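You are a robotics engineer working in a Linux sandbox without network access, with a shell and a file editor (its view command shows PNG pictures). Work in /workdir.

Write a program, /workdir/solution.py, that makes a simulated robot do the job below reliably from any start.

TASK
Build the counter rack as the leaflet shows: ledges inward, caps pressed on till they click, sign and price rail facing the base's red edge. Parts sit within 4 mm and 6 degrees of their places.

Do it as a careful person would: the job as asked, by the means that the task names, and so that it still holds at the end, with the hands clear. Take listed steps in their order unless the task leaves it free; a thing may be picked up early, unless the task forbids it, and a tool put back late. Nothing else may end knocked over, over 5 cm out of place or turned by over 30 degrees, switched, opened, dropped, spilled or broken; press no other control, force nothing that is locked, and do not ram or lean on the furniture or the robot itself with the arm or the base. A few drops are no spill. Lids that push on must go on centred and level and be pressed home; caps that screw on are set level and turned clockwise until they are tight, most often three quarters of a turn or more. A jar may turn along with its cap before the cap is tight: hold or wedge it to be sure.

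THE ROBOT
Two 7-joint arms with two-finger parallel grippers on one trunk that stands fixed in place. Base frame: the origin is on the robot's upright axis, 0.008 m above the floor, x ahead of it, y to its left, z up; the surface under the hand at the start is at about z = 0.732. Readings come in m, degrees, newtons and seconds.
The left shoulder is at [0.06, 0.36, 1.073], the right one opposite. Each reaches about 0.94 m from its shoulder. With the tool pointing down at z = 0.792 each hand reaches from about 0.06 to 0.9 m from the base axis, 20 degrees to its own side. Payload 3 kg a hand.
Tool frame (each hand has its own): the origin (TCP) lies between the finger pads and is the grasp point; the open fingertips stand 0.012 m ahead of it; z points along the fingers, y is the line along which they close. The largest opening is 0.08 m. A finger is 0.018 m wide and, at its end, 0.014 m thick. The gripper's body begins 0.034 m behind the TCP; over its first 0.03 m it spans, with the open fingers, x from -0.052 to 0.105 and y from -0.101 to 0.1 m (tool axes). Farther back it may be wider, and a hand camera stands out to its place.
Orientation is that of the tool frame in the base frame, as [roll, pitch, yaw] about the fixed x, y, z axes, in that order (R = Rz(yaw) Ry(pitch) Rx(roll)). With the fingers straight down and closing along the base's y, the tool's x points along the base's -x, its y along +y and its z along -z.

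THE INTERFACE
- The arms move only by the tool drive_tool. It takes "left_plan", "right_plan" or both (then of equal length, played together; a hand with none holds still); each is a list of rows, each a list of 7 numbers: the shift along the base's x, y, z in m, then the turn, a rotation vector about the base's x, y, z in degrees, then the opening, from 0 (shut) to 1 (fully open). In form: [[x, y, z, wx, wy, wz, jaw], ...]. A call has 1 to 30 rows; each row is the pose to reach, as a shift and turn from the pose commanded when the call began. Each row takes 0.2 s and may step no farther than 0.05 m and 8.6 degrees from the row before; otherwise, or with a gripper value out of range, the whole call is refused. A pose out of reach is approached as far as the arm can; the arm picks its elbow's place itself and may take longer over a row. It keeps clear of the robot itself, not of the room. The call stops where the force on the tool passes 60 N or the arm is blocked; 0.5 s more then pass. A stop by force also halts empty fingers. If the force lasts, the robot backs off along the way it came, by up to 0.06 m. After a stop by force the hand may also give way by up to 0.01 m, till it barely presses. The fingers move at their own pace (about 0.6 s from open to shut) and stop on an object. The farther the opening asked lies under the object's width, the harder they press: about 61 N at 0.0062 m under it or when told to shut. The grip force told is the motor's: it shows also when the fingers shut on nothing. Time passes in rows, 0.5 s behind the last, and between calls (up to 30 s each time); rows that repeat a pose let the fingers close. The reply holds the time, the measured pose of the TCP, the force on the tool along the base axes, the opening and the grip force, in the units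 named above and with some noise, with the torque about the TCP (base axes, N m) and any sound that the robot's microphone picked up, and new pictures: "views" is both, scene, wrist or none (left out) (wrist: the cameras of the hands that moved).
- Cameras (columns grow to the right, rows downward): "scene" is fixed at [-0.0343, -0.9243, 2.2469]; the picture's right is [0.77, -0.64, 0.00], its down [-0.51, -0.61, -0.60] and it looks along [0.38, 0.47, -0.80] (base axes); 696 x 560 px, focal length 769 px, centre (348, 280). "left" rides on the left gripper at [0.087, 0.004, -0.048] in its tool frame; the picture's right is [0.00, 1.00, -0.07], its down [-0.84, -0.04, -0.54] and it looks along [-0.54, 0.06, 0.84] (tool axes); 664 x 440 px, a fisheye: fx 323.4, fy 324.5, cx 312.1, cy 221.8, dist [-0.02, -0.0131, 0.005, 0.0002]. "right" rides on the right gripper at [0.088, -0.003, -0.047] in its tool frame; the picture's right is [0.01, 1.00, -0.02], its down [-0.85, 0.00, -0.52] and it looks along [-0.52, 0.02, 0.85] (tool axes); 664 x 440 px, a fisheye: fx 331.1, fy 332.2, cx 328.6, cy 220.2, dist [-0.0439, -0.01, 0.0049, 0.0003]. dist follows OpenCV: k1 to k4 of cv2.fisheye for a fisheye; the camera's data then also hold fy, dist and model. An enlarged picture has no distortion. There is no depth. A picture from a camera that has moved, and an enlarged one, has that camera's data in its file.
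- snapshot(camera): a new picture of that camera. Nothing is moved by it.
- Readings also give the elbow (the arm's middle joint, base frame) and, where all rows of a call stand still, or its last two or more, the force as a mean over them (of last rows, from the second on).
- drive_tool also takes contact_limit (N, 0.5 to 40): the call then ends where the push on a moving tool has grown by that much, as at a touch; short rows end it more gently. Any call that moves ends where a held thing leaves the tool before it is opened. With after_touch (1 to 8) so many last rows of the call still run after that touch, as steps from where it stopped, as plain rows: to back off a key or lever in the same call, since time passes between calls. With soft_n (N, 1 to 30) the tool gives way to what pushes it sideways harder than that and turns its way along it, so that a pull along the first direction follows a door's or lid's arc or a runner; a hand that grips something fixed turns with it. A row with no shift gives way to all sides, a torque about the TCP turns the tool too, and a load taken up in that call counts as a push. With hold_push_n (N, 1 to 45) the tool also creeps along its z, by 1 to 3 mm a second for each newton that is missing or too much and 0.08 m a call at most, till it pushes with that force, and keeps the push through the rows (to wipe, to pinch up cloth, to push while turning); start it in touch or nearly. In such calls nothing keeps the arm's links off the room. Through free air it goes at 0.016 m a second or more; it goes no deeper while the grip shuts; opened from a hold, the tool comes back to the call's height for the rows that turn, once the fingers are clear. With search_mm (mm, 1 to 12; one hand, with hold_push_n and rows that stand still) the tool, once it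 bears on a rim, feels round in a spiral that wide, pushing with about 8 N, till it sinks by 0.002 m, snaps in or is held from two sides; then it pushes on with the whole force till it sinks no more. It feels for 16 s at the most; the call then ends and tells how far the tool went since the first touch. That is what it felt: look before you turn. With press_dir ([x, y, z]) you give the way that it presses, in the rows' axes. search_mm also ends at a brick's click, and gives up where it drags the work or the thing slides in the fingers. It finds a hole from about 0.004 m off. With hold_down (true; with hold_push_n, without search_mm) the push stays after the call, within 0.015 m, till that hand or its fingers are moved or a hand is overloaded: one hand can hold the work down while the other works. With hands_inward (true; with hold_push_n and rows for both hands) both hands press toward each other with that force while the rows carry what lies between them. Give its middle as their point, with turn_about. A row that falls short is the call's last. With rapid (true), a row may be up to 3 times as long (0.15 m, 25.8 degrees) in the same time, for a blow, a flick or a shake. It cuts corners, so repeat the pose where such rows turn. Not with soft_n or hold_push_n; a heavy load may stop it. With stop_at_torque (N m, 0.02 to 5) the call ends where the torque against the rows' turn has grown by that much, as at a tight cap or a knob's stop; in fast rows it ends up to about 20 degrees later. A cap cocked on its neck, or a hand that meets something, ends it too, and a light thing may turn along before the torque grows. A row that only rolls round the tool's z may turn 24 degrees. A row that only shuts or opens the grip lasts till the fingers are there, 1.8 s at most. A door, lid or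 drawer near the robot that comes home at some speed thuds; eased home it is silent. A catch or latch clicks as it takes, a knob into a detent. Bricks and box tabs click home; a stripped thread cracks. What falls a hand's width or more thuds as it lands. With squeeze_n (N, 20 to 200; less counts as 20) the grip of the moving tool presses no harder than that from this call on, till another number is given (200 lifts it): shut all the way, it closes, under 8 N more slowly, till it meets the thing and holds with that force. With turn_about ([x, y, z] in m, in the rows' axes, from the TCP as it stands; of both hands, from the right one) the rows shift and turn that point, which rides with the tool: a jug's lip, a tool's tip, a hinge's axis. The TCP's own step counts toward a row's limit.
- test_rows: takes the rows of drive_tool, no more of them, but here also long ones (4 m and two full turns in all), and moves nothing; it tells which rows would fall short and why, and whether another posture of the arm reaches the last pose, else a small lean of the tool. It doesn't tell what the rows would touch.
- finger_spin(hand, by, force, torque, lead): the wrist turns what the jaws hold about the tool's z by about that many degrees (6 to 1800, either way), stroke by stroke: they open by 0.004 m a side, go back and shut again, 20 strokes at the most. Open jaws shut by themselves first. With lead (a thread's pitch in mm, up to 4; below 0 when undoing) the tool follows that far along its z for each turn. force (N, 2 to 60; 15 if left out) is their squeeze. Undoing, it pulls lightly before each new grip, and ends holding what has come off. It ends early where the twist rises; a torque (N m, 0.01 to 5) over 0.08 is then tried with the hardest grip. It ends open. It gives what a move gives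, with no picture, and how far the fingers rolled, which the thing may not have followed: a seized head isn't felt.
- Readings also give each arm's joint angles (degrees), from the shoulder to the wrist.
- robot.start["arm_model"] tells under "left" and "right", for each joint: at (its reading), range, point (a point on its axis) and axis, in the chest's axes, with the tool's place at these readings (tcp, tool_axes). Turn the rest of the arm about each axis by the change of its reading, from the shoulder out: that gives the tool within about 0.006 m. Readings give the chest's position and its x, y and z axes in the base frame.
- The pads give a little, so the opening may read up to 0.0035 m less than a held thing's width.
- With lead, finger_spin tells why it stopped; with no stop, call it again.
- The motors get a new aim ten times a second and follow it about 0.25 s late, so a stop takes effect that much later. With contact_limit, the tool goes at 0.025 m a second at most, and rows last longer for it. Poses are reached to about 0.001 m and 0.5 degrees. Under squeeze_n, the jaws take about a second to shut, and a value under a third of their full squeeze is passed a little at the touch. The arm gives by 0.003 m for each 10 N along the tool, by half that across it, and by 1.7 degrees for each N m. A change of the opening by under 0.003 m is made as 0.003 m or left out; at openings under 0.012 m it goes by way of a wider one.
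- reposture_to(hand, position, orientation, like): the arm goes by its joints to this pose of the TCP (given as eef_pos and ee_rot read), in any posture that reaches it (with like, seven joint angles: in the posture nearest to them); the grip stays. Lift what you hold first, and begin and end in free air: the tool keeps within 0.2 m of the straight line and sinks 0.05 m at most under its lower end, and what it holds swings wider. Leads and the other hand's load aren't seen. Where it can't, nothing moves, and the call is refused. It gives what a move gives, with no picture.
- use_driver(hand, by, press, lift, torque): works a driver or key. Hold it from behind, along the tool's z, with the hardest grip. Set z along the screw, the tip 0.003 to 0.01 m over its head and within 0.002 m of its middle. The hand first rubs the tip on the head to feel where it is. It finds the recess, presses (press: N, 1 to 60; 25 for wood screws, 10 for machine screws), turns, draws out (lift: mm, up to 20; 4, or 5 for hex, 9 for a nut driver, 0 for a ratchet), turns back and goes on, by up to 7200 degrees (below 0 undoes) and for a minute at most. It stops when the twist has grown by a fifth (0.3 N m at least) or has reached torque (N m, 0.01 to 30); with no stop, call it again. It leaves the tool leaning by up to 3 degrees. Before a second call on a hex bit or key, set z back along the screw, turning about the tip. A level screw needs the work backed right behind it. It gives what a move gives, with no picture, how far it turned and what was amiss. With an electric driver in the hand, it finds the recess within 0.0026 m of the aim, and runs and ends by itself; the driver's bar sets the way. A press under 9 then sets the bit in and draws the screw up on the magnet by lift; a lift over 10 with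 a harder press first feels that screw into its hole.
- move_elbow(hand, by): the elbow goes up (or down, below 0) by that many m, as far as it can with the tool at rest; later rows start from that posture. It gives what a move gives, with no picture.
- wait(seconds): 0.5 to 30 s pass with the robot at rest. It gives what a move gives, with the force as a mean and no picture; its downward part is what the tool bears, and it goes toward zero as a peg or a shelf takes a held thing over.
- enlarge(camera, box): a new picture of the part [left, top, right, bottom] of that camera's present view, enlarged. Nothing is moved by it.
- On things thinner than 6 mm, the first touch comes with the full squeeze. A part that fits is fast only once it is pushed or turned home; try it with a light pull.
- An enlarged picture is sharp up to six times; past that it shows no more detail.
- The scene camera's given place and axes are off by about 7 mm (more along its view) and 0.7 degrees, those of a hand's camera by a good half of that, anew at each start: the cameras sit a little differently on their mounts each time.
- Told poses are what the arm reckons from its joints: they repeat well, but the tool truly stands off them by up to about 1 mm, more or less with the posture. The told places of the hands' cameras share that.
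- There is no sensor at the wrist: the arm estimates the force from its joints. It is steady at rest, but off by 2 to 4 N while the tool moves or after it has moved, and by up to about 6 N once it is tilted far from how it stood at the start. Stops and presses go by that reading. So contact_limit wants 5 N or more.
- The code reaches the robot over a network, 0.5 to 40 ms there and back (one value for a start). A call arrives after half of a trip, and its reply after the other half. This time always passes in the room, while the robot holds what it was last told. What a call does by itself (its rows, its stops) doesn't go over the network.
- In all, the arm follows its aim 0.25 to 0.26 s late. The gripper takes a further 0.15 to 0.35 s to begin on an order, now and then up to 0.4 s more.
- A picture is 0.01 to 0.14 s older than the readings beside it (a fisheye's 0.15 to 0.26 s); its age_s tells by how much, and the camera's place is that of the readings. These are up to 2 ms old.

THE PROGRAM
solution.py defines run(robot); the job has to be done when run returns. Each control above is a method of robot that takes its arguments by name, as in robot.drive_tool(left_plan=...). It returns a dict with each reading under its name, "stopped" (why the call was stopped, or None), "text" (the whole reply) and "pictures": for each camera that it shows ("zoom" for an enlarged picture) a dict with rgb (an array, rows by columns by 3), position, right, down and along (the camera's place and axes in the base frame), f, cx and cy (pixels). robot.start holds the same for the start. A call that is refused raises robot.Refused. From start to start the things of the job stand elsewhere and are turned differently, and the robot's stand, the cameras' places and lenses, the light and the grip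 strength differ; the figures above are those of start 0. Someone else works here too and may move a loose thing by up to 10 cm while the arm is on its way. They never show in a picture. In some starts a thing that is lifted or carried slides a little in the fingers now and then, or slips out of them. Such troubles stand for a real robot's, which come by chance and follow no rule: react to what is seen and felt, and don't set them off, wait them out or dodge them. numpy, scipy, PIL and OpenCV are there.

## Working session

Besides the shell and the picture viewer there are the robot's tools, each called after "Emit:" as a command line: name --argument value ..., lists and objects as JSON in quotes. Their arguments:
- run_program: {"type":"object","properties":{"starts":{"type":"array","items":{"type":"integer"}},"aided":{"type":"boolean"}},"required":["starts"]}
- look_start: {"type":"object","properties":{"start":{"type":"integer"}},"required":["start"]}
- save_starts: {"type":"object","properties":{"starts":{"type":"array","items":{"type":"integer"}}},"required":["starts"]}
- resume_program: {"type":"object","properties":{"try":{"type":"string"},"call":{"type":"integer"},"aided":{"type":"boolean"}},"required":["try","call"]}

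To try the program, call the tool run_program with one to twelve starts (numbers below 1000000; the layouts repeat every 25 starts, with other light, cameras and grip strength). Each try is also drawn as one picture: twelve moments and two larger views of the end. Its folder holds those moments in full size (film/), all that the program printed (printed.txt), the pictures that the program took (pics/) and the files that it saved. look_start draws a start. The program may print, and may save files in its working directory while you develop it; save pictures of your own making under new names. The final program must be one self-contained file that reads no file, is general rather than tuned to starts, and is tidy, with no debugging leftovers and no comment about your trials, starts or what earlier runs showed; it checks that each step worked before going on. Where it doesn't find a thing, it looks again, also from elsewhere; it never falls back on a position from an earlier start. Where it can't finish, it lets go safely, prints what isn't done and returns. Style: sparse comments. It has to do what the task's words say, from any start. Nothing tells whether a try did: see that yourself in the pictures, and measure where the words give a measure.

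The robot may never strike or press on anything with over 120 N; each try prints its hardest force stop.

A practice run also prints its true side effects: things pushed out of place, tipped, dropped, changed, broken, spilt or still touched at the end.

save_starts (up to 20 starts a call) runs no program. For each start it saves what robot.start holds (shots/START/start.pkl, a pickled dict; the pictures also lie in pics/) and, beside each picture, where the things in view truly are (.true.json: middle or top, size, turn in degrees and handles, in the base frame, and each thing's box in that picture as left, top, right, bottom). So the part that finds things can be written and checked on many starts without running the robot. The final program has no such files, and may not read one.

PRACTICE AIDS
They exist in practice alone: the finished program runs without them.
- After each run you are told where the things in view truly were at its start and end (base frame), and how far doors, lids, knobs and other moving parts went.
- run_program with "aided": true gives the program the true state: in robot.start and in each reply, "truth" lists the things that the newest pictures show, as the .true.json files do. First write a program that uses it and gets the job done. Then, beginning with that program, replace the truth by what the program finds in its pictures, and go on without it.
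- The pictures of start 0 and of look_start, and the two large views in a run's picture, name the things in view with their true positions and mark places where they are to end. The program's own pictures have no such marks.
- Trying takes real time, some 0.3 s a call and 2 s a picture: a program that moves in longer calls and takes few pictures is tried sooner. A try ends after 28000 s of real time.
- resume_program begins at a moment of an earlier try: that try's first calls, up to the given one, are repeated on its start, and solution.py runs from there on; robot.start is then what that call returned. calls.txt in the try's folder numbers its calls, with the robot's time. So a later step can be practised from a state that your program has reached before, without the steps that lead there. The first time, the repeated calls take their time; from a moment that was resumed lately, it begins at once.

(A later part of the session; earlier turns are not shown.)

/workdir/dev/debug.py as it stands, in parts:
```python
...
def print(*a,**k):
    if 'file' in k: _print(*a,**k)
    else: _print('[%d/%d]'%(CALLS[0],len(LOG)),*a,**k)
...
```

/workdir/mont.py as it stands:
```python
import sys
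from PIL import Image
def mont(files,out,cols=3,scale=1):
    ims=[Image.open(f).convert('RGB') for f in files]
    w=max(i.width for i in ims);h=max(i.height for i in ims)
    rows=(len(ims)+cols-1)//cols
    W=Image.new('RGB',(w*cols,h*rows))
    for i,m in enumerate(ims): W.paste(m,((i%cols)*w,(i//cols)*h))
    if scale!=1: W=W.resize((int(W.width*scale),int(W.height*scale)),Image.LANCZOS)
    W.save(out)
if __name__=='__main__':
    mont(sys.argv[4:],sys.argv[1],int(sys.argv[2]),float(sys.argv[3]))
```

```bash
cd /workdir && cut -c1-170 runs/010_start0/printed.txt | grep -v '^ *$' | grep -v "post [1-4] 0" | head -230
```

```text
[62/20] base [ 0.76 -0.06] [array([ 0.63, -0.06]), array([ 0.63, -0.06])] ['long beam', 'long beam', 'long beam']
[62/20] aside long beam [ 0.53 -0.3 ] [ 0.55 -0.53]
[65/21]    confirm long beam 0.98 [-0.21 -0.03] 0.01
[73/21]    width 4.3 5.00847239653745 [ 1.3 -0.4  1.7]
[76/22]    grip 0.90>0.97 [ 0.31  0.22 -0.88] [ 0.15 -0.36 -0.43]
[79/23]    grip 0.96>0.97 [ 0.12 -0.11  0.01] [ 0.04  0.01 -0.03]
[83/23] aside long beam [ 0.61 -0.08] [ 0.59 -0.57]
[86/24]    confirm long beam 0.95 [-0.11  0.13] 0.0
[89/24]    width 4.3 5.00847239653745 [-0.8  1.2  0.3]
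[92/25]    grip 0.95>0.96 [ 0.05 -0.12 -0.26] [-0.21 -0.41  0.02]
[95/26]    grip 0.91>0.96 [0.25 0.15 0.2 ] [-0.2   2.27 -0.06]
[99/26] aside long beam [ 0.54 -0.06] [ 0.69 -0.65]
[102/27]    confirm long beam 0.98 [-0.16 -0.27] 0.0
[105/27]    width 4.3 5.00847239653745 [1.7 0.4 1.2]
[108/28]    grip 0.80>0.79 [ 0.33 -0.1  -0.38] [-0.07  0.48 -0.  ]
[111/29]    grip 0.84>0.94 [ 0.15  0.32 -0.42] [-0.02  0.07  0.  ]
[118/30]    confirm base 0.78 [0.54 0.09] 0.14
[136/32] base off (np.float64(0.0010658137917555883), np.float64(0.028642402298292402))
[142/34]    rack 0.89 [-0.03 -0.13] 0.01
[142/34]    costs [[0.0, 0.0, 0.0, 0.0], [0.0, 0.0, 0.0, 0.0], [0.0, 0.0, 0.0, 0.0], [0.0, 0.0, 0.0, 0.0]]
[142/34] post 1 right [ 0.7  -0.49] [  0.     0.   167.27] [ 0.  0. -1.]
[145/35]    confirm post 0.97 [ 0.49 -0.04] 0.97
[148/35]    width 17.5 18.03050062753482 [-0.9 -0.1  2.4]
[151/36]    grip 0.62>0.93 [ 0.5  -0.06 -0.52] [ 0.44 -0.08  0.11]
[154/37]    grip 0.29>0.84 [-0.21  0.28  1.92] [-0.32  0.33 -0.03]
[154/37]    track 0.93 [0.34 0.05] 0.07
[161/37]    leg 0 False [-0.16  0.93 -0.22] [ 0.08 -0.03 -0.08] [1.1 0.4 1. ]
[163/38]    grip 0.66>0.82 [-0.01 -0.25  0.23] [ 0.04  0.09 -0.1 ]
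[163/38]    track 0.89 [-0.01 -0.07] 0.02
[166/38]    leg 1 False [-0.62  0.12  1.96] [ 0.04  0.05 -0.  ] [-0.3  0.8  3.9]
[175/40]    rack 0.85 [0.06 0.16] 0.01
[175/40]    seated 0.84 misfit 0.8 [ 0.13 -0.18  0.69] [-0.16 -0.03  0.09]
[175/40]    costs [[0.0, 0.0, 0.0], [0.0, 0.0, 0.0], [0.0, 0.0, 0.0]]
[175/40] post 2 right [ 0.69 -0.55] [  0.     0.   167.27] [ 0.  0. -1.]
[179/41]    confirm post 0.95 [ 0.06 -0.53] 0.64
[183/41]    width 17.5 18.03050062753482 [1.  1.5 0. ]
[186/42]    grip 0.85>0.97 [ 0.76  0.04 -0.54] [ 0.27 -0.07  0.19]
[190/43]    grip 0.63>0.83 [-0.14 -0.2   2.29] [-0.15  0.46 -0.18]
[190/43]    track 0.86 [-0.2   0.05] 0.09
[197/43]    leg 0 False [ 1.55 -0.34 -0.22] [ 0.13 -0.36  0.28] [ 0.2  0.  -0.9]
[199/44]    grip 0.78>0.96 [0.44 0.16 1.6 ] [ 0.02 -0.45 -0.01]
[199/44]    track 0.87 [ 0.04 -0.13] 0.07
[206/44]    leg 1 False [-0.53  0.18  0.6 ] [0.01 0.18 0.01] [ 1.8 -0.6  0.2]
[215/46]    rack 0.88 [0.21 0.07] 0.2
[215/46]    seated 0.89 misfit 0.4 [-0.29 -0.11  0.26] [-0.01  0.1  -0.09]
[215/46]    costs [[0.0, 0.0], [0.0, 0.0]]
[215/46] post 3 right [ 0.76 -0.5 ] [  0.     0.   167.27] [ 0.  0. -1.]
[218/47]    confirm post 0.96 [-0.19  0.57] 0.23
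[221/47]    width 17.5 18.03050062753482 [ 1.7 -0.1  2.7]
[224/48]    grip 0.90>0.94 [ 0.81  0.03 -0.43] [-0.02 -0.1   0.02]
[227/49]    grip 0.95>0.94 [ 0.5  -0.1  -0.38] [-0.08 -0.03 -0.01]
[227/49]    track 0.82 [-0.21  0.12] 0.01
[229/49]    leg 0 False [ 0.56  0.24 -0.27] [ 0.19 -0.05  0.13] [-0.9  1.8 -3. ]
[231/50]    grip 0.90>0.95 [-0.22  0.27  0.38] [-0.    0.03  0.06]
[231/50]    track 0.89 [-0.18  0.23] 0.14
[238/50]    leg 1 False [-0.22 -0.24  0.46] [-0.11  0.28  0.33] [ 0.8 -1.4  0.3]
[247/52]    rack 0.82 [ 0.15 -0.04] 0.03
[247/52]    seated 0.85 misfit 0.8 [-0.09 -0.76  0.14] [-0.25 -0.07  0.04]
[247/52]    costs [[0.0]]
[247/52] post 4 right [ 0.75 -0.56] [  0.     0.   167.27] [ 0.  0. -1.]
[250/53]    confirm post 0.98 [-0.05  0.41] 0.14
[254/53]    width 17.9 18.03050062753482 [1.9 0.5 1.9]
[257/54]    grip 0.96>0.97 [ 0.4   0.04 -0.47] [-0.03 -0.11 -0.03]
[260/55]    grip 0.94>0.94 [0.04 0.01 0.19] [-0.05 -0.03 -0.09]
[260/55]    track 0.88 [ 0.23 -0.4 ] 0.11
[262/55]    leg 0 False [0.22 0.23 0.42] [ 0.04 -0.02  0.1 ] [ 0.2  0.2 -1.2]
[264/56]    grip 0.92>0.94 [ 0.11  0.18 -0.06] [-0.01  0.04 -0.05]
[264/56]    track 0.87 [-0.04  0.27] 0.02
[266/56]    leg 1 False [-0.34 -0.46  0.39] [-0.   -0.01  0.17] [-0.7  1.6  0.8]
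[275/58]    rack 0.8 [-0.15  0.27] 0.06
[275/58]    seated 0.83 misfit 1.0 [0.28 0.17 0.82] [0.1  0.07 0.26]
[275/58]    costs [[3.1, 3.0], [3.1, 3.0], [3.1, 3.0], [3.1, 3.0]]
[275/58] lower right beam right [ 0.73 -0.41] [-37.11   0.    28.38] [-0.42  0.   -0.91]
[278/59]    confirm short beam 0.97 [0.   0.29] 0.05
[281/59]    width 3.9 5.00847239653745 [0.1 0.1 2.7]
[284/60]    grip 0.92>0.89 [ 0.44 -0.15 -0.42] [-0.    0.18  0.07]
[287/61]    grip 0.89>0.90 [-0.05  0.23  0.18] [ 0.08  0.38 -0.09]
[287/61]    track 0.88 [-0.19 -0.18] 0.05
[291/61]    leg 0 False [0.33 0.13 0.6 ] [-0.24  0.06  0.31] [1.6 0.2 0.6]
[293/62]    grip 0.80>0.94 [-0.29  0.1  -0.06] [-0.06 -0.35 -0.06]
[293/62]    track 0.88 [ 0.27 -0.01] 0.02
[297/62]    leg 1 False [-0.04 -0.05  0.16] [-0.16 -0.29 -0.14] [ 0.1 -0.7 -0.5]
[298/62]    leg 2 False [-0.13 -0.2   0.46] [-0.16 -0.29 -0.04] [-0.5  0.6  1.5]
[307/64]    rack 0.8 [-0.22  0.05] 0.03
[307/64]    seated 0.88 misfit 0.9 [ 0.23 -0.46  0.08] [ 0.7  -0.25 -0.08]
[307/64]    costs [[3.2], [3.2], [3.2]]
[307/64] lower left beam right [ 0.75 -0.31] [-37.11   0.    28.38] [-0.42  0.   -0.91]
[310/65]    confirm short beam 0.97 [-0.03  0.15] 0.03
[313/65]    width 3.9 5.00847239653745 [ 0.3 -0.2  0.6]
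[316/66]    grip 0.84>0.91 [ 0.61  0.27 -0.41] [-0.2   0.29  0.13]
[320/67]    grip 0.69>0.91 [-0.06 -0.34  0.53] [ 0.18  0.13 -0.07]
[320/67]    track 0.83 [-0.25 -0.45] 0.11
[324/67]    leg 0 False [-0.29 -0.47  0.47] [ 0.08 -0.19 -0.26] [-0.6 -1.7  2.1]
[326/68]    grip 0.62>0.96 [-0.19  0.37 -0.22] [ 0.03 -0.27 -0.06]
[326/68]    track 0.8 [0.47 0.19] 0.1
[329/68]    leg 1 False [-0.17 -0.54  0.07] [-0.29 -0.16 -0.22] [-1.2  0.2  0.6]
[330/68]    leg 2 False [-0.23  0.06  0.07] [-0.29 -0.16 -0.23] [-0.5 -2.1  1.3]
[339/70]    rack 0.81 [-0.37  0.36] 0.01
[339/70]    seated 0.89 misfit 1.2 [0.18 0.03 1.08] [-0.31 -0.04 -0.05]
[339/70]    costs [[1.3, 1.3], [1.9, 1.9], [1.3, 1.3], [1.3, 1.3]]
[339/70] lower front beam right [ 0.55 -0.53] [20.54  0.   20.09] [ 0.5  -0.   -0.87]
[342/71]    confirm long beam 0.98 [0.08 0.53] 0.2
[346/71]    width 5.1000000000000005 5.00847239653745 [-0.5 -0.9  1.7]
[349/72]    grip 0.96>0.97 [ 0.38  0.04 -0.81] [-0.12 -0.77 -0.11]
[352/73]    grip 0.97>0.97 [ 0.13  0.03 -0.04] [-0.05  0.06 -0.02]
[352/73]    track 0.84 [-0.47 -0.36] 0.07
[360/73]    leg 0 False [ 0.29 -0.02  0.14] [-0.  -0.   0.1] [-2.4 -1.9 -0.4]
[362/74]    grip 0.84>0.89 [ 0.34 -0.01 -0.15] [-0.09  0.21 -0.04]
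[362/74]    track 0.88 [ 0.44 -0.26] 0.14
[369/74]    leg 1 False [ 0.84  0.06 -0.07] [-0.01 -0.01 -0.12] [-1.1 -0.5  1.3]
[370/74]    leg 2 False [-0.22  0.33  1.58] [-0.01  0.39 -0.02] [ 0.4 -1.7  2.8]
[379/76]    rack 0.82 [0.26 0.37] 0.09
[379/76]    seated 0.87 misfit 2.2 [-0.46 -0.1   0.97] [-0.36  0.65  0.11]
[379/76]    costs [[1.3], [1.8], [1.3]]
[379/76] lower rear beam right [ 0.59 -0.57] [20.54  0.   20.09] [ 0.5  -0.   -0.87]
[382/77]    confirm long beam 0.98 [0.06 0.08] 0.33
[385/77]    width 5.1000000000000005 5.00847239653745 [-0.2  0.1  1.7]
[388/78]    grip 0.97>0.97 [ 0.55  0.02 -0.66] [-0.05 -0.84 -0.15]
[392/79]    grip 0.86>0.97 [-0.19  0.46 -1.72] [-0.18  1.32 -0.01]
[392/79]    track 0.87 [-0.18 -0.2 ] 0.04
[400/79]    leg 0 False [ 0.33 -0.21  0.66] [ 0.21 -0.    0.11] [1.7 1.  0.4]
[402/80]    grip 0.57>0.95 [-0.42 -0.51  0.45] [-0.06  0.01 -0.18]
[402/80]    track 0.84 [-0.44  0.04] 0.14
[409/80]    leg 1 False [-0.35 -0.53  0.49] [-0.28  0.29  0.38] [-0.5  2.7  1.1]
[410/80]    leg 2 False [ 0.32 -0.41  1.97] [-0.37 -0.31  0.43] [1.  0.4 4.2]
[419/82]    rack 0.84 [ 0.78 -0.07] 0.18
[419/82]    seated 0.92 misfit 1.7 [ 0.38 -0.09  0.92] [-2.68  0.09 -0.04]
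[419/82]    costs [[0.0], [0.0]]
[419/82] lower board left [0.72 0.35] [ 0.    0.   29.04] [ 0.  0. -1.]
[423/83]    confirm board 0.87 [-0.27 -0.2 ] 0.26
[426/83]    width 12.1 12.02033375168988 [-0.6 -0.8 -0.3]
[429/84]    grip 0.90>0.94 [-0.17  0.09  0.1 ] [-0.01  0.12  0.  ]
[432/85]    grip 0.88>0.93 [-0.25  0.01 -0.1 ] [ 0.07 -0.   -0.03]
[432/85]    track 0.8 [-0.07  0.28] 0.06
[438/85]    leg 0 False [ 0.09  0.31 -0.3 ] [-0.05  0.05  0.11] [-1.8  0.  -1.5]
[440/86]    grip 0.89>0.90 [-0.1  -0.16  0.08] [-0.04  0.03  0.04]
[440/86]    track 0.88 [-0.01  0.  ] 0.01
[442/86]    leg 1 False [ 0.05  0.34 -0.48] [-0.02  0.    0.09] [-1.2  0.8 -1. ]
[444/87]    grip 0.88>0.91 [ 0.24  0.   -0.15] [ 0.02 -0.12 -0.03]
[444/87]    track 0.85 [-0.08  0.03] 0.03
[451/87]    leg 2 False [ 0.46  0.31 -0.23] [-0.14  0.03  0.09] [-1.1 -0.1 -1.5]
[453/88]    grip 0.74>0.89 [ 0.21 -0.04 -0.41] [0.   0.04 0.07]
[453/88]    track 0.84 [-0.14  0.37] 0.0
[455/88]    leg 3 False [-0.1   0.16  1.49] [0.1  0.03 0.02] [-1.1  0.4  1.5]
[464/90]    rack 0.77 [-0.03 -0.51] 0.06
[464/90]    seated 0.8 misfit 3.9 [0.53 0.84 2.38] [-1.07 -0.13 -0.01]
[464/90]    costs [[0.0, 0.0], [0.0, 0.0]]
[464/90] upper right beam right [ 0.74 -0.35] [ 0.    0.   21.02] [ 0.  0. -1.]
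[468/91]    confirm short beam 0.97 [-0.41 -0.13] 0.12
[472/91]    width 4.3 5.00847239653745 [-1.3  0.  -0.6]
[475/92]    grip 0.94>0.89 [ 0.54 -0.04 -0.96] [-0.31 -1.3   0.03]
[478/93]    grip 0.86>0.89 [ 0.56  0.06 -0.36] [0.1  1.82 0.02]
[478/93]    track 0.89 [0.21 0.22] 0.03
[481/93]    leg 0 False [ 0.29  0.53 -0.57] [-0.02  0.09 -0.14] [ 0.9 -0.5  0.6]
[483/94]    grip 0.90>0.92 [-0.41  0.07  0.17] [-0.05 -0.19 -0.  ]
[483/94]    track 0.83 [-0.22 -0.06] 0.02
[487/94]    leg 1 True [ 0.44 -0.11  2.16] [ 0.14 -0.33  0.23] [1. 0. 1.]
[496/96]    rack 0.83 [ 0.04 -0.09] 0.04
[496/96]    seated 0.89 misfit 1.6 [-0.83 -0.21  1.25] [ 0.01 -0.11  0.08]
[496/96]    costs [[0.0]]
[496/96] upper left beam right [ 0.76 -0.26] [ 0.    0.   21.02] [ 0.  0. -1.]
[499/97]    confirm short beam 0.95 [-0.69 -0.07] 0.05
[504/97]    width 3.9 5.00847239653745 [ 0.2 -0.3  0.7]
[507/98]    grip 0.88>0.92 [-0.17  0.02  0.12] [-0.4  -0.26 -0.03]
[511/99]    grip 0.82>0.94 [0.61 0.09 1.2 ] [-0.06  0.75 -0.07]
[511/99]    track 0.89 [ 0.22 -0.27] 0.0
[518/99]    leg 0 False [ 0.41  0.79 -0.05] [ 0.34 -0.06 -0.07] [ 0.  -1.   1.7]
[520/100]    grip 0.82>0.90 [-0.27  0.04  0.16] [0.02 0.57 0.07]
[520/100]    track 0.87 [ 0.12 -0.01] 0.01
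[525/100]    leg 1 False [-0.2  -0.13  1.97] [-0.13 -0.43  0.34] [-0.4  0.6  3.4]
[534/102]    rack 0.82 [-0.18  0.33] 0.01
[534/102]    seated 0.83 misfit 1.3 [-0.39 -0.01  1.19] [-0.26 -0.07  0.12]
[534/102]    costs [[1.3, 0.3], [1.2, 0.7]]
[534/102] upper rear beam right [ 0.57 -0.37] [-21.65   0.    20.6 ] [-0.34  0.   -0.94]
[538/103]    confirm long beam 0.97 [ 0.36 -0.17] 0.02
[541/103]    width 4.3 5.00847239653745 [-0.4 -0.6  0.4]
[544/104]    grip 0.95>0.97 [ 0.45  0.19 -0.12] [ 0.46 -0.74 -0.13]
[548/105]    grip 0.95>0.97 [-0.31 -0.08 -0.61] [ 0.16  1.43 -0.08]
[548/105]    track 0.86 [-0.28 -0.12] 0.07
[555/105]    leg 0 False [-0.06 -0.05  0.28] [-0.37  0.01  0.28] [ 0.3 -0.8  2.3]
[557/106]    grip 0.95>0.96 [-0.17 -0.11 -0.23] [0.02 0.33 0.14]
[557/106]    track 0.81 [-0.22  0.16] 0.03
[564/106]    leg 1 True [-0.59 -0.07  2.56] [-0.24  0.24 -0.18] [ 0.4 -1.3  1.9]
[567/107]    grip 0.92>0.97 [0.15 0.22 0.08] [0.11 0.41 0.02]
[567/107]    track 0.82 [-0.11 -0.12] 0.02
[572/107]    leg 0 False [-0.34 -0.55 -0.6 ] [-0.25  0.05 -0.17] [-0.6 -1.1  0.2]
[574/108]    grip 0.82>0.97 [-0.16 -0.37 -0.3 ] [0.1  0.42 0.02]
[574/108]    track 0.78 [0.22 0.11] 0.02
[581/108]    leg 1 False [-0.29 -0.62  3.  ] [ 0.03  0.67 -0.  ] [ 0.4 -1.3  6.2]
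[590/110]    rack 0.86 [ 0.41 -0.31] 0.1
[590/110]    seated 0.94 misfit 2.0 [-0.37  0.08  1.56] [-0.8  -0.15  0.13]
[590/110]    costs [[0.3]]
[590/110] upper front beam right [ 0.69 -0.65] [24.04  0.   21.02] [ 0.  0. -1.]
[593/111]    confirm long beam 0.96 [1.58 0.85] 0.19
[596/111]    width 4.3 5.00847239653745 [ 0.1 -2.5  0.5]
[599/112]    grip 0.94>0.97 [0.16 0.16 0.03] [-0.22  0.03 -0.  ]
[602/113]    grip 0.88>0.94 [ 0.3  -0.08 -0.06] [-0.2   0.03  0.02]
[602/113]    track 0.86 [-0.05  0.29] 0.03
[605/113]    leg 0 False [-0.1   0.79  0.05] [ 0.04  0.06 -0.09] [ 0.  -1.   0.4]
[607/114]    grip 0.93>0.93 [ 0.02  0.12 -0.47] [-0.1   0.13 -0.04]
[607/114]    track 0.81 [-0.12  0.  ] 0.04
[614/114]    leg 1 True [ 0.08 -0.27  2.45] [ 0.24  0.13 -0.01] [0.7 0.8 1.7]
[623/116]    rack 0.83 [ 0.31 -0.1 ] 0.09
[623/116]    seated 0.83 misfit 2.3 [-0.12 -0.12  1.73] [-1.51  0.27  0.07]
[623/116]    costs [[0.0]]
[623/116] upper board left [0.69 0.18] [ 0.    0.   29.04] [ 0.  0. -1.]
[627/117]    confirm board 0.85 [ 0.3  -0.27] 0.06
[630/117]    width 12.1 12.02033375168988 [-0.1  0.1 -0.4]
[633/118]    grip 0.65>0.96 [ 0.31  0.51 -0.21] [-0.1   0.09 -0.02]
[636/119]    grip 0.78>0.94 [-0.12 -0.32  0.24] [ 0.06 -0.19 -0.01]
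[636/119]    track 0.74 [ 0.08 -0.38] 0.07
[641/119]    leg 0 False [ 0.75 -0.47 -0.16] [-0.16  0.22 -0.08] [-1.  -0.7 -1. ]
[643/120]    grip 0.88>0.83 [ 1.06 -0.08  0.03] [-0.13 -0.32  0.36]
[643/120]    track 0.76 [-0.07  0.41] 0.0
[645/120]    leg 1 False [ 0.15 -0.31 -0.39] [-0.04 -0.04  0.05] [-0.8 -0.6 -0.8]
[647/121]    grip 0.82>0.96 [-0.8   0.07 -0.18] [ 0.06  0.34 -0.35]
[647/121]    track 0.72 [-0.1  -0.21] 0.02
[654/121]    leg 2 False [-0.3  -0.36  1.29] [0.12 0.1  0.42] [-0.1  0.9  3. ]
[663/123]    rack 0.78 [-0.02  0.1 ] 0.03
[663/123]    seated 0.85 misfit 2.7 [-0.18 -0.06  1.98] [-0.49  0.05  0.38]
[663/123]    costs [[0.1, 0.2, 0.2, 0.2], [2.0, 2.0, 2.0, 2.0], [0.2, 0.2, 0.2, 0.2], [0.3, 0.4, 0.3, 0.4]]
[663/123] cap 4 right [ 0.63 -0.39] [ 0.    0.   15.51] [ 0.  0. -1.]
[667/124]    confirm cap 0.96 [ 0.16 -0.16] 0.1
[670/124]    width 22.599999999999998 23.239311919933765 [ 0.5 -1.6 -0.9]
[673/125]    grip 0.80>0.90 [ 1.03  0.1  -1.02] [ 0.1   0.73 -0.05]
[676/126]    grip 0.77>0.90 [-0.67 -0.04  0.79] [ 0.01  0.16 -0.01]
[676/126]    track 0.72 [-0.12  0.43] 0.14
[682/126]    leg 0 False [ 0.53 -0.04  0.36] [ 0.14  0.05 -0.15] [-2.1 -0.1  0.7]
[684/127]    grip 0.87>0.91 [-0.04  0.03 -0.23] [ 0.02 -0.06 -0.01]
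[684/127]    track 0.65 [-0.1  0.1] 0.03
```

View /workdir/runs/010_start0/film.png

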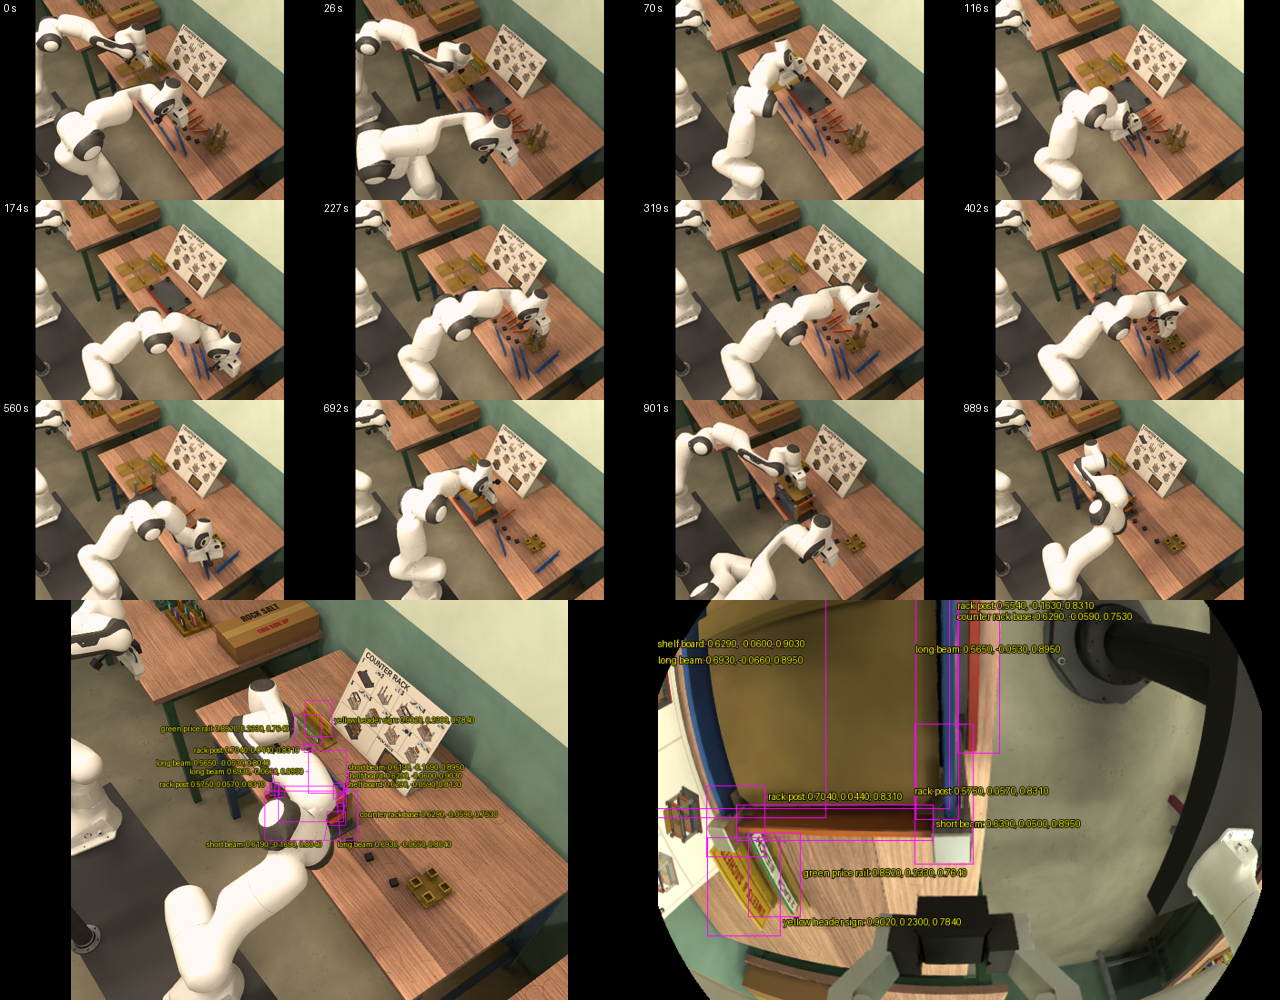

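```bash
cd /workdir && cut -c1-170 runs/010_start0/printed.txt | grep -v '^ *$' | tail -45 | head -32; sed -n '/^676 /,$p' runs/010_start0/trace.txt | cut -c1-330 | head -16; grep "post [1-4] 0" runs/010_start0/printed.txt | tail -32
```

```text
[647/121]    track 0.72 [-0.1  -0.21] 0.02
[654/121]    leg 2 False [-0.3  -0.36  1.29] [0.12 0.1  0.42] [-0.1  0.9  3. ]
[663/123]    rack 0.78 [-0.02  0.1 ] 0.03
[663/123]       post 1 0.78 [-0.16 -0.61] -0.1
[663/123]       post 2 0.73 [-0.62 -0.14] 0.2
[663/123]       post 3 0.88 [-0.06 -0.28] -0.0
[663/123]       post 4 0.77 [-0.65 -0.17] 0.0
[663/123]    seated 0.85 misfit 2.7 [-0.18 -0.06  1.98] [-0.49  0.05  0.38]
[663/123]    costs [[0.1, 0.2, 0.2, 0.2], [2.0, 2.0, 2.0, 2.0], [0.2, 0.2, 0.2, 0.2], [0.3, 0.4, 0.3, 0.4]]
[663/123] cap 4 right [ 0.63 -0.39] [ 0.    0.   15.51] [ 0.  0. -1.]
[667/124]    confirm cap 0.96 [ 0.16 -0.16] 0.1
[670/124]    width 22.599999999999998 23.239311919933765 [ 0.5 -1.6 -0.9]
[673/125]    grip 0.80>0.90 [ 1.03  0.1  -1.02] [ 0.1   0.73 -0.05]
[676/126]    grip 0.77>0.90 [-0.67 -0.04  0.79] [ 0.01  0.16 -0.01]
[676/126]    track 0.72 [-0.12  0.43] 0.14
[682/126]    leg 0 False [ 0.53 -0.04  0.36] [ 0.14  0.05 -0.15] [-2.1 -0.1  0.7]
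[684/127]    grip 0.87>0.91 [-0.04  0.03 -0.23] [ 0.02 -0.06 -0.01]
[684/127]    track 0.65 [-0.1  0.1] 0.03
[687/127]    leg 1 True [ 0.61  0.33 11.6 ] [-0.04 -0.29 -0.11] [ 1.5 -0.1  0.6]
[690/128]    grip 0.88>0.88 [-0.01 -0.01 -0.08] [ 0.01 -0.05 -0.  ]
[690/128]    track 0.73 [0.03 0.04] 0.02
[694/128]    leg 0 False [-0.24 -0.16 -0.52] [ 0.27 -0.03 -0.23] [2.5 1.2 1.2]
[696/129]    grip 0.86>0.91 [ 0.22 -0.19 -0.29] [ 0.05  0.05 -0.04]
[696/129]    track 0.71 [0.17 0.21] 0.06
[698/129]    leg 1 True [ 0.09  0.45 13.17] [ 0.31 -0.08 -0.13] [0.5 1.  0.1]
[701/130]    grip 0.83>0.86 [-0.36  0.26  0.31] [-0.02  0.12  0.03]
[701/130]    track 0.71 [-0.16 -0.22] 0.08
[708/130]    leg 0 False [-0.01  0.43 -0.04] [ 0.29 -0.21 -0.33] [ 0.5 -0.3  0.1]
[710/131]    grip 0.79>0.87 [0.26 0.03 0.14] [ 0.01 -0.02  0.  ]
[710/131]    track 0.69 [ 0.05 -0.02] 0.03
[713/131]    leg 1 True [-0.17 -0.54 11.82] [-0.11  0.02 -0.3 ] [ 0.3 -2.4  2.4]
[714/131] Traceback (most recent call last):
[379/76]       post 1 0.85 [-0.   -0.28] -0.1
[379/76]       post 2 0.82 [-0.42 -0.18] 0.2
[379/76]       post 3 0.88 [-0.5  -0.63] -0.1
[379/76]       post 4 0.83 [-0.56  0.16] 0.3
[419/82]       post 1 0.82 [ 0.2  -0.52] -0.4
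[419/82]       post 2 0.91 [-0.63  0.  ] 0.1
[419/82]       post 3 0.9 [-0.2  -0.66] -0.3
[419/82]       post 4 0.87 [-0.61 -0.06] 0.3
[464/90]       post 1 0.78 [ 0.11 -0.34] -0.2
[464/90]       post 2 0.86 [-0.42 -0.27] -0.2
[464/90]       post 3 0.81 [-0.  -0.3] -0.0
[464/90]       post 4 0.74 [-0.58  0.1 ] 0.2
[496/96]       post 1 0.85 [ 0.27 -0.36] 0.2
[496/96]       post 2 0.81 [-0.51 -0.14] 0.0
[496/96]       post 3 0.83 [-0.14 -0.44] -0.3
[496/96]       post 4 0.85 [-0.57  0.04] 0.2
[534/102]       post 1 0.78 [-0.13 -0.27] -0.0
[534/102]       post 2 0.84 [-0.31 -0.08] 0.0
[534/102]       post 3 0.85 [-0.3  -0.59] -0.4
[534/102]       post 4 0.77 [-0.5   0.12] 0.3
[590/110]       post 1 0.83 [ 0.04 -0.44] 0.2
[590/110]       post 2 0.86 [-0.51 -0.05] -0.2
[590/110]       post 3 0.89 [-0.32 -0.76] 0.0
[590/110]       post 4 0.89 [-0.64  0.05] -0.0
[623/116]       post 1 0.75 [-0.16  0.04] -0.4
[623/116]       post 2 0.81 [-0.41  0.51] -0.0
[623/116]       post 3 0.88 [ 0.19 -0.61] 0.1
[623/116]       post 4 0.81 [-0.47 -0.  ] 0.2
[663/123]       post 1 0.78 [-0.16 -0.61] -0.1
[663/123]       post 2 0.73 [-0.62 -0.14] 0.2
[663/123]       post 3 0.88 [-0.06 -0.28] -0.0
[663/123]       post 4 0.77 [-0.65 -0.17] 0.0
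```

```bash
cd /workdir && tail -5 runs/010_start0/calls.txt | cut -c1-200; tail -8 runs/010_start0/trace.txt | cut -c1-300; ls runs/010_start0 ; du -sh runs/010_start0; cat > solution.py <<'E'
import numpy as np
def run(robot):
    def p(r):
        print(r['time_s'],r['right_eef_pos'],r['right_contact_force'],r['right_gripper_width'],r['stopped'],[l for l in r['text'].split('\n') if not l.startswith(('left_','right_','time_s','chest'))])
    p(robot.start); print(list(robot.start))
    robot.enlarge(camera='right',box=[220,260,420,440])
    for k in range(12):
        r=robot.drive_tool(right_plan=[[0,0,-0.001*min(i,2),0,0,0,0] for i in range(1,5)]);p(r)
        if r['right_contact_force'][2]>48: break
        if k%4==3: robot.enlarge(camera='right',box=[220,260,420,440])
    robot.enlarge(camera='right',box=[220,260,420,440])
E
```

```text
710 984.2 s enlarge
711 984.9 s drive_tool
712 985.6 s drive_tool
713 986.9 s drive_tool
714 989.5 s drive_tool
706 drive_tool 980.2 trim right [0.571, 0.0639, 0.9702] [-1.2, -0.6, 0.1] 0.0226 None right joints allow a turn about the tool's z of: [130.0, -200.0]
707 drive_tool 980.9 trim right [0.5701, 0.0632, 0.9704] [-0.1, -0.8, 0.6] 0.0226 None right joints allow a turn about the tool's z of: [130.0, -200.0]
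708 drive_tool 983.2 feel right [0.5709, 0.0633, 0.9383] [0.5, -0.3, 0.1] 0.0226 None right joints allow a turn about the tool's z of: [130.0, -200.0]
709 wait 984.2 look right [0.571, 0.0631, 0.9383] [0.5, -0.2, 0.1] 0.0226 None 
711 drive_tool 984.9 insert right [0.571, 0.0631, 0.9383] [0.5, -0.2, 0.1] 0.0226 None right joints allow a turn about the tool's z of: [130.0, -200.0]
712 drive_tool 985.6 trim right [0.5704, 0.0636, 0.9383] [1.5, -0.4, 1.0] 0.0226 None right joints allow a turn about the tool's z of: [130.0, -200.0]
713 drive_tool 986.9 feel right [0.5702, 0.0638, 0.9323] [0.3, -2.4, 2.4] 0.0226 stopped in row 4 (right hand): the force on the tool changed by as much as was asked; the commanded pose now lies on the row's line, as far along as the tool got right joints allow a turn about the tool's z of: [130.0, 
714 drive_tool 989.5 go right [0.5711, 0.0634, 0.9701] [1.1, -0.8, -0.7] 0.0226 None right joints allow a turn about the tool's z of: [130.0, -200.0]
calls.txt
film
film.png
log.pkl
pics
printed.txt
solution.py
trace.txt
97M	runs/010_start0
```

Emit:
resume_program --try "010_start0" --call 713 --aided true

```text
start 0: the program ran to its end; ended at 1003 s after 17 calls; force stops 0; side effects: rack cap is still touched; picture: runs/011_start0/film.png
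truly, at the start (base frame, m): shelf board middle [0.717, 0.346, 0.75], turned -7.0 degrees; yellow header sign middle [0.902, 0.23, 0.784], turned -94.0 degrees; green price rail middle [0.852, 0.233, 0.764], turned -94.0 degrees; shelf board middle [0.695, 0.176, 0.75], turned -7.0 degrees; counter rack base middle [0.756, -0.057, 0.753], turned -96.0 degrees; long beam middle [0.618, -0.079, 0.744], turned -103.0 degrees; long beam middle [0.547, -0.064, 0.744], turned -100.0 degrees; short beam middle [0.756, -0.251, 0.744], turned -1.0 degrees; short beam middle [0.753, -0.306, 0.744], turned -9.0 degrees; short beam middle [0.741, -0.345, 0.744], turned -2.0 degrees; long beam middle [0.58, -0.376, 0.744], turned -114.0 degrees; long beam middle [0.532, -0.3, 0.744], turned -100.0 degrees; short beam middle [0.735, -0.407, 0.744], turned -35.0 degrees; rack post middle [0.755, -0.493, 0.831], turned 83.0 degrees; rack post middle [0.701, -0.486, 0.831], turned -7.0 degrees; rack post middle [0.757, -0.554, 0.831], turned -7.0 degrees
truly, at the end (base frame, m): shelf board middle [0.629, -0.059, 0.813], turned -95.0 degrees; yellow header sign middle [0.902, 0.23, 0.784], turned -94.0 degrees; green price rail middle [0.852, 0.233, 0.764], turned -94.0 degrees; shelf board middle [0.629, -0.059, 0.903], turned -95.0 degrees; counter rack base middle [0.629, -0.059, 0.753], turned -95.0 degrees; long beam middle [0.693, -0.065, 0.804], turned 85.0 degrees; long beam middle [0.566, -0.052, 0.895], turned -96.0 degrees; short beam middle [0.64, 0.051, 0.895], turned 173.0 degrees; short beam middle [0.639, 0.05, 0.805], turned 174.0 degrees; short beam middle [0.619, -0.168, 0.895], turned -6.0 degrees; long beam middle [0.693, -0.066, 0.895], turned 85.0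 degrees; long beam middle [0.565, -0.053, 0.805], turned -95.0 degrees; short beam middle [0.619, -0.169, 0.804], turned -6.0 degrees; rack post middle [0.704, 0.044, 0.831], turned 175.0 degrees; rack post middle [0.554, -0.163, 0.831], turned -6.0 degrees; rack post middle [0.575, 0.058, 0.831], turned -95.0 degrees
5702, 0.0638, 0.9324] [0.3, -2.4, 2.4] 0.0226 stopped in row 4 (right hand): the force on the tool changed by as much as was asked; the commanded pose now lies on the row's line, as far along as the tool got ["right joints allow a turn about the tool's z of: [130.0, -200.0]", "stopped in row 4 (right hand): the force on the tool changed by as much as was asked; the commanded pose now lies on the row's line, as far along as the tool got"]
['stopped', 'text', 'time_s', 'left_eef_pos', 'left_ee_rot', 'left_contact_force', 'left_moment', 'left_gripper_width', 'left_finger_force', 'left_joint angles', 'left_elbow', 'right_eef_pos', 'right_ee_rot', 'right_contact_force', 'right_moment', 'right_gripper_width', 'right_finger_force', 'right_joint angles', 'right_elbow', "right joints allow a turn about the tool's z of", 'chest position', 'chest axes', 'stopped in row 4 (right hand)', 'truth', 'pictures', 'arm_model']
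988.3 [0.5703, 0.0635, 0.9299] [-1.1, -2.9, 1.2] 0.0226 None ["right joints allow a turn about the tool's z of: [130.0, -200.0]"]
989.6 [0.5703, 0.0633, 0.9273] [0.2, -2.0, 0.5] 0.0226 None ["right joints allow a turn about the tool's z of: [130.0, -200.0]"]
990.9 [0.5705, 0.0632, 0.9269] [0.6, -2.2, 3.6] 0.0226 None ["right joints allow a turn about the tool's z of: [130.0, -200.0]"]
992.2 [0.5706, 0.0633, 0.9268] [0.4, -2.7, 7.6] 0.0226 None ["right joints allow a turn about the tool's z of: [130.0, -200.0]"]
993.5 [0.571, 0.0641, 0.9269] [0.4, -2.9, 11.9] 0.0226 None ["right joints allow a turn about the tool's z of: [130.0, -200.0]"]
994.8 [0.5707, 0.0641, 0.9267] [0.4, -2.9, 15.5] 0.0226 None ["right joints allow a turn about the tool's z of: [130.0, -200.0]"]
996.1 [0.5708, 0.0644, 0.9266] [0.5, -3.1, 19.2] 0.0226 None ["right joints allow a turn about the tool's z of: [130.0, -200.0]"]
997.4 [0.5707, 0.0643, 0.9259] [-0.9, -4.3, 19.5] 0.0226 None ["right joints allow a turn about the tool's z of: [130.0, -200.0]", 'heard: snap']
998.7 [0.5707, 0.0643, 0.9259] [-1.0, -4.5, 24.3] 0.0226 None ["right joints allow a turn about the tool's z of: [130.0, -200.0]"]
1000.0 [0.5706, 0.0644, 0.9259] [-1.0, -5.0, 28.3] 0.0226 None ["right joints allow a turn about the tool's z of: [130.0, -200.0]"]
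1001.3 [0.5707, 0.0647, 0.9258] [-1.2, -5.6, 32.4] 0.0226 None ["right joints allow a turn about the tool's z of: [130.0, -200.0]"]
1002.6 [0.571, 0.0648, 0.9258] [-2.1, -5.7, 36.2] 0.0226 None ["right joints allow a turn about the tool's z of: [120.0, -200.0]"]
```

```bash
cd /workdir && ls runs/011_start0/pics | tail -12; python3 mont.py pics/m1.png 3 0.7 $(ls runs/011_start0/pics/*zoom*.png | tail -5)
```

```text
765_zoom.json
765_zoom.png
770_zoom.json
770_zoom.png
775_zoom.json
775_zoom.png
781_zoom.json
781_zoom.png
782_zoom.json
782_zoom.png
```

View /workdir/pics/m1.png

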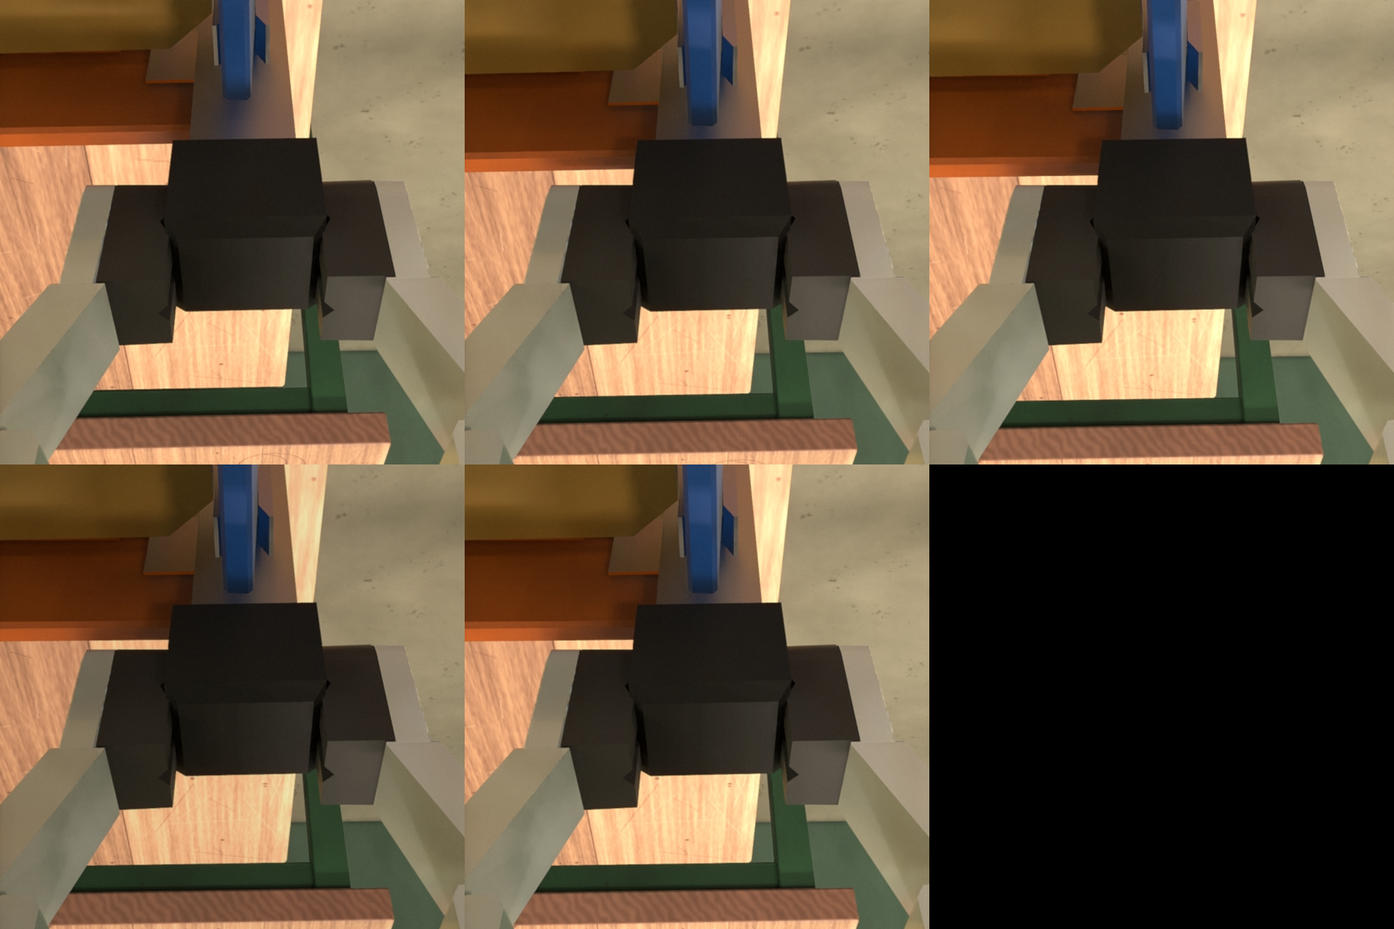

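```bash
cd /workdir && df -h . | tail -1 && du -sh runs && awk '{n[$4]++; t[$4]+=$3-l; l=$3} END{for(k in n) print k,n[k],t[k]}' runs/010_start0/trace.txt; grep -c heard runs/010_start0/trace.txt; grep heard runs/010_start0/trace.txt | cut -c1-250; sed -n '/^352 /,/^371 /p' runs/010_start0/trace.txt | cut -c1-100
```

```text
/dev/vda        252G  2.5G   79G   4% /
815M	runs
insert 39 30.5
feel 69 139.8
set_jaw 52 66.7
go 165 532
trim 127 89.5
look 131 131
0
```

```bash
cd /workdir && awk '$1>=350 && $1<=372' runs/010_start0/trace.txt | cut -c1-100;  awk '$1>=548 && $1<=582' runs/010_start0/trace.txt | cut -c1-100; ls -la --time-style=full-iso runs/009_start*/printed.txt
```

```text
350 drive_tool 515.6 go right [0.5417, -0.072, 0.9616] [0.8, 0.6, 1.0] 0.0051 None right joints allo
351 wait 516.6 look right [0.5414, -0.0721, 0.9616] [0.9, 0.5, 1.0] 0.0051 None 
353 drive_tool 517.4 insert right [0.5414, -0.0721, 0.9616] [0.8, 0.5, 1.0] 0.0051 None right joints
354 drive_tool 518.2 trim right [0.541, -0.073, 0.9613] [0.0, -1.3, 1.7] 0.0051 None right joints al
355 drive_tool 518.9 trim right [0.5411, -0.0729, 0.9615] [-0.2, -1.0, 1.7] 0.0051 None right joints
356 drive_tool 519.6 trim right [0.5407, -0.072, 0.9612] [-0.1, 0.4, 1.1] 0.0051 None right joints a
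357 drive_tool 520.3 trim right [0.5417, -0.0726, 0.9611] [0.2, 0.8, -0.1] 0.0051 None right joints 
358 drive_tool 521.0 trim right [0.541, -0.0722, 0.9616] [-0.4, 0.2, -0.1] 0.0051 None right joints 
359 drive_tool 527.5 feel right [0.5408, -0.0723, 0.8442] [-1.3, -0.1, 0.0] 0.0051 None right joints
360 drive_tool 528.6 feel right [0.5411, -0.0726, 0.8324] [-2.4, -1.9, -0.4] 0.0051 None right joint
361 wait 529.6 look right [0.541, -0.0727, 0.8324] [-2.4, -1.8, -0.5] 0.0051 None 
363 drive_tool 530.5 insert right [0.5416, -0.0717, 0.8322] [-0.7, -0.5, -1.1] 0.0051 None right joi
364 drive_tool 531.1 trim right [0.5411, -0.0724, 0.832] [-0.3, -1.5, -1.1] 0.0051 None right joints
365 drive_tool 531.9 trim right [0.5412, -0.0724, 0.8321] [-0.2, -1.6, -1.1] 0.0051 None right joint
366 drive_tool 532.5 trim right [0.5417, -0.0714, 0.8321] [-0.8, -1.0, -0.7] 0.0051 None right joint
367 drive_tool 533.2 trim right [0.5418, -0.0715, 0.8322] [-0.9, -1.0, -0.6] 0.0051 None right joint
368 drive_tool 534.0 trim right [0.5412, -0.0727, 0.8323] [-0.1, -1.0, -0.7] 0.0051 None right joint
369 drive_tool 535.5 feel right [0.5574, -0.0745, 0.8319] [-1.1, -0.5, 1.3] 0.0051 None right joints
370 drive_tool 537.2 feel right [0.5578, -0.0736, 0.8134] [0.4, -1.7, 2.8] 0.0051 None right joints 
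371 drive_tool 538.3 set_jaw right [0.5574, -0.0737, 0.8117] [-0.2, -0.6, 0.5] 0.014 None right join
372 drive_tool 541.6 go right [0.5576, -0.0737, 0.947] [1.5, -1.2, 0.9] 0.014 None right joints allo
549 drive_tool 793.5 insert right [0.6967, -0.0879, 0.9678] [-0.3, -1.3, -0.3] 0.0043 None right joi
550 drive_tool 794.2 trim right [0.6972, -0.0875, 0.9676] [0.4, -1.9, -0.6] 0.0043 None right joints
551 drive_tool 794.9 trim right [0.6972, -0.0876, 0.9674] [0.3, -2.3, -0.3] 0.0043 None right joints
552 drive_tool 795.6 trim right [0.6972, -0.0871, 0.9671] [0.5, -1.9, -0.1] 0.0043 None right joints
553 drive_tool 796.3 trim right [0.6971, -0.0873, 0.9668] [0.2, -2.6, 0.2] 0.0043 None right joints 
554 drive_tool 797.0 trim right [0.6971, -0.0869, 0.9679] [1.2, -1.1, 1.1] 0.0043 None right joints 
555 drive_tool 798.7 feel right [0.697, -0.0873, 0.9448] [0.3, -0.8, 2.3] 0.0043 None right joints a
556 wait 799.7 look right [0.697, -0.0872, 0.9451] [0.2, -0.9, 2.2] 0.0043 None 
558 drive_tool 800.5 insert right [0.6959, -0.0874, 0.9445] [-0.1, 0.1, 1.7] 0.0043 None right joint
559 drive_tool 801.1 trim right [0.6968, -0.0868, 0.9446] [-0.9, 0.8, 1.1] 0.0043 None right joints 
560 drive_tool 801.9 trim right [0.6968, -0.0868, 0.9448] [-0.8, 0.8, 1.3] 0.0043 None right joints 
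561 drive_tool 802.6 trim right [0.6969, -0.0884, 0.9447] [-0.9, 1.8, 0.4] 0.0043 None right joints 
562 drive_tool 803.3 trim right [0.6969, -0.0872, 0.9436] [1.1, -0.5, -0.3] 0.0043 None right joints
563 drive_tool 804.0 trim right [0.697, -0.0872, 0.9439] [1.1, -0.5, -0.4] 0.0043 None right joints 
564 drive_tool 807.0 feel right [0.6965, -0.0878, 0.905] [0.4, -1.3, 1.9] 0.0043 stopped in row 11 (
565 drive_tool 809.7 go right [0.6965, -0.0869, 0.9679] [-0.5, -1.6, -1.2] 0.0043 None right joints 
566 wait 810.7 look right [0.6965, -0.0869, 0.9676] [-0.6, -1.6, -1.1] 0.0043 None 
568 drive_tool 811.5 insert right [0.6965, -0.087, 0.9676] [-0.7, -1.3, -1.0] 0.0043 None right join
569 drive_tool 812.2 trim right [0.6965, -0.087, 0.9675] [-1.5, -1.6, -1.3] 0.0043 None right joints
570 drive_tool 812.9 trim right [0.6964, -0.0869, 0.9675] [-0.4, -1.6, -0.9] 0.0043 None right joint
571 drive_tool 813.6 trim right [0.6967, -0.0873, 0.9675] [-0.8, -0.9, -0.9] 0.0043 None right joint
572 drive_tool 815.3 feel right [0.6971, -0.0877, 0.9438] [-0.6, -1.1, 0.2] 0.0043 None right joints
573 wait 816.3 look right [0.6971, -0.0877, 0.9439] [-0.6, -1.0, 0.3] 0.0043 None 
575 drive_tool 817.1 insert right [0.6972, -0.0878, 0.9438] [0.5, -2.2, -1.1] 0.0043 None right join
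576 drive_tool 817.8 trim right [0.6965, -0.0869, 0.9441] [0.5, -1.9, -0.3] 0.0043 None right joints
577 drive_tool 818.5 trim right [0.6957, -0.0879, 0.9439] [-0.1, -0.7, 0.3] 0.0043 None right joints
578 drive_tool 819.2 trim right [0.6963, -0.0871, 0.9439] [0.5, -0.3, 0.0] 0.0043 None right joints 
579 drive_tool 819.9 trim right [0.6968, -0.0873, 0.9442] [-0.1, 0.1, 0.6] 0.0043 None right joints 
580 drive_tool 820.6 trim right [0.6968, -0.0873, 0.9441] [-0.1, 0.1, 0.8] 0.0043 None right joints 
581 drive_tool 823.3 feel right [0.6972, -0.0875, 0.9054] [0.4, -1.3, 6.2] 0.0043 None right joints 
582 drive_tool 825.2 set_jaw right [0.6971, -0.0874, 0.9054] [0.5, -1.2, -1.1] 0.0133 None right joi
-rw-r--r-- 1 agent agent 0 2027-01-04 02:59:46.145334326 +0000 runs/009_start10/printed.txt
-rw-r--r-- 1 agent agent 0 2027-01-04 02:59:33.843862802 +0000 runs/009_start11/printed.txt
-rw-r--r-- 1 agent agent 0 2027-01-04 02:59:56.685334712 +0000 runs/009_start2/printed.txt
-rw-r--r-- 1 agent agent 0 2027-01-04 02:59:44.207590854 +0000 runs/009_start26/printed.txt
-rw-r--r-- 1 agent agent 0 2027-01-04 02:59:58.141717814 +0000 runs/009_start3/printed.txt
-rw-r--r-- 1 agent agent 0 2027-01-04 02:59:46.214206285 +0000 runs/009_start4/printed.txt
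-rw-r--r-- 1 agent agent 0 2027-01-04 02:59:33.701895790 +0000 runs/009_start5/printed.txt
-rw-r--r-- 1 agent agent 0 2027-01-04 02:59:59.270922536 +0000 runs/009_start6/printed.txt
-rw-r--r-- 1 agent agent 0 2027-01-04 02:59:34.027797411 +0000 runs/009_start7/printed.txt
-rw-r--r-- 1 agent agent 0 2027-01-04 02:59:33.259894487 +0000 runs/009_start8/printed.txt
-rw-r--r-- 1 agent agent 0 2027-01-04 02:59:45.316421218 +0000 runs/009_start9/printed.txt
```

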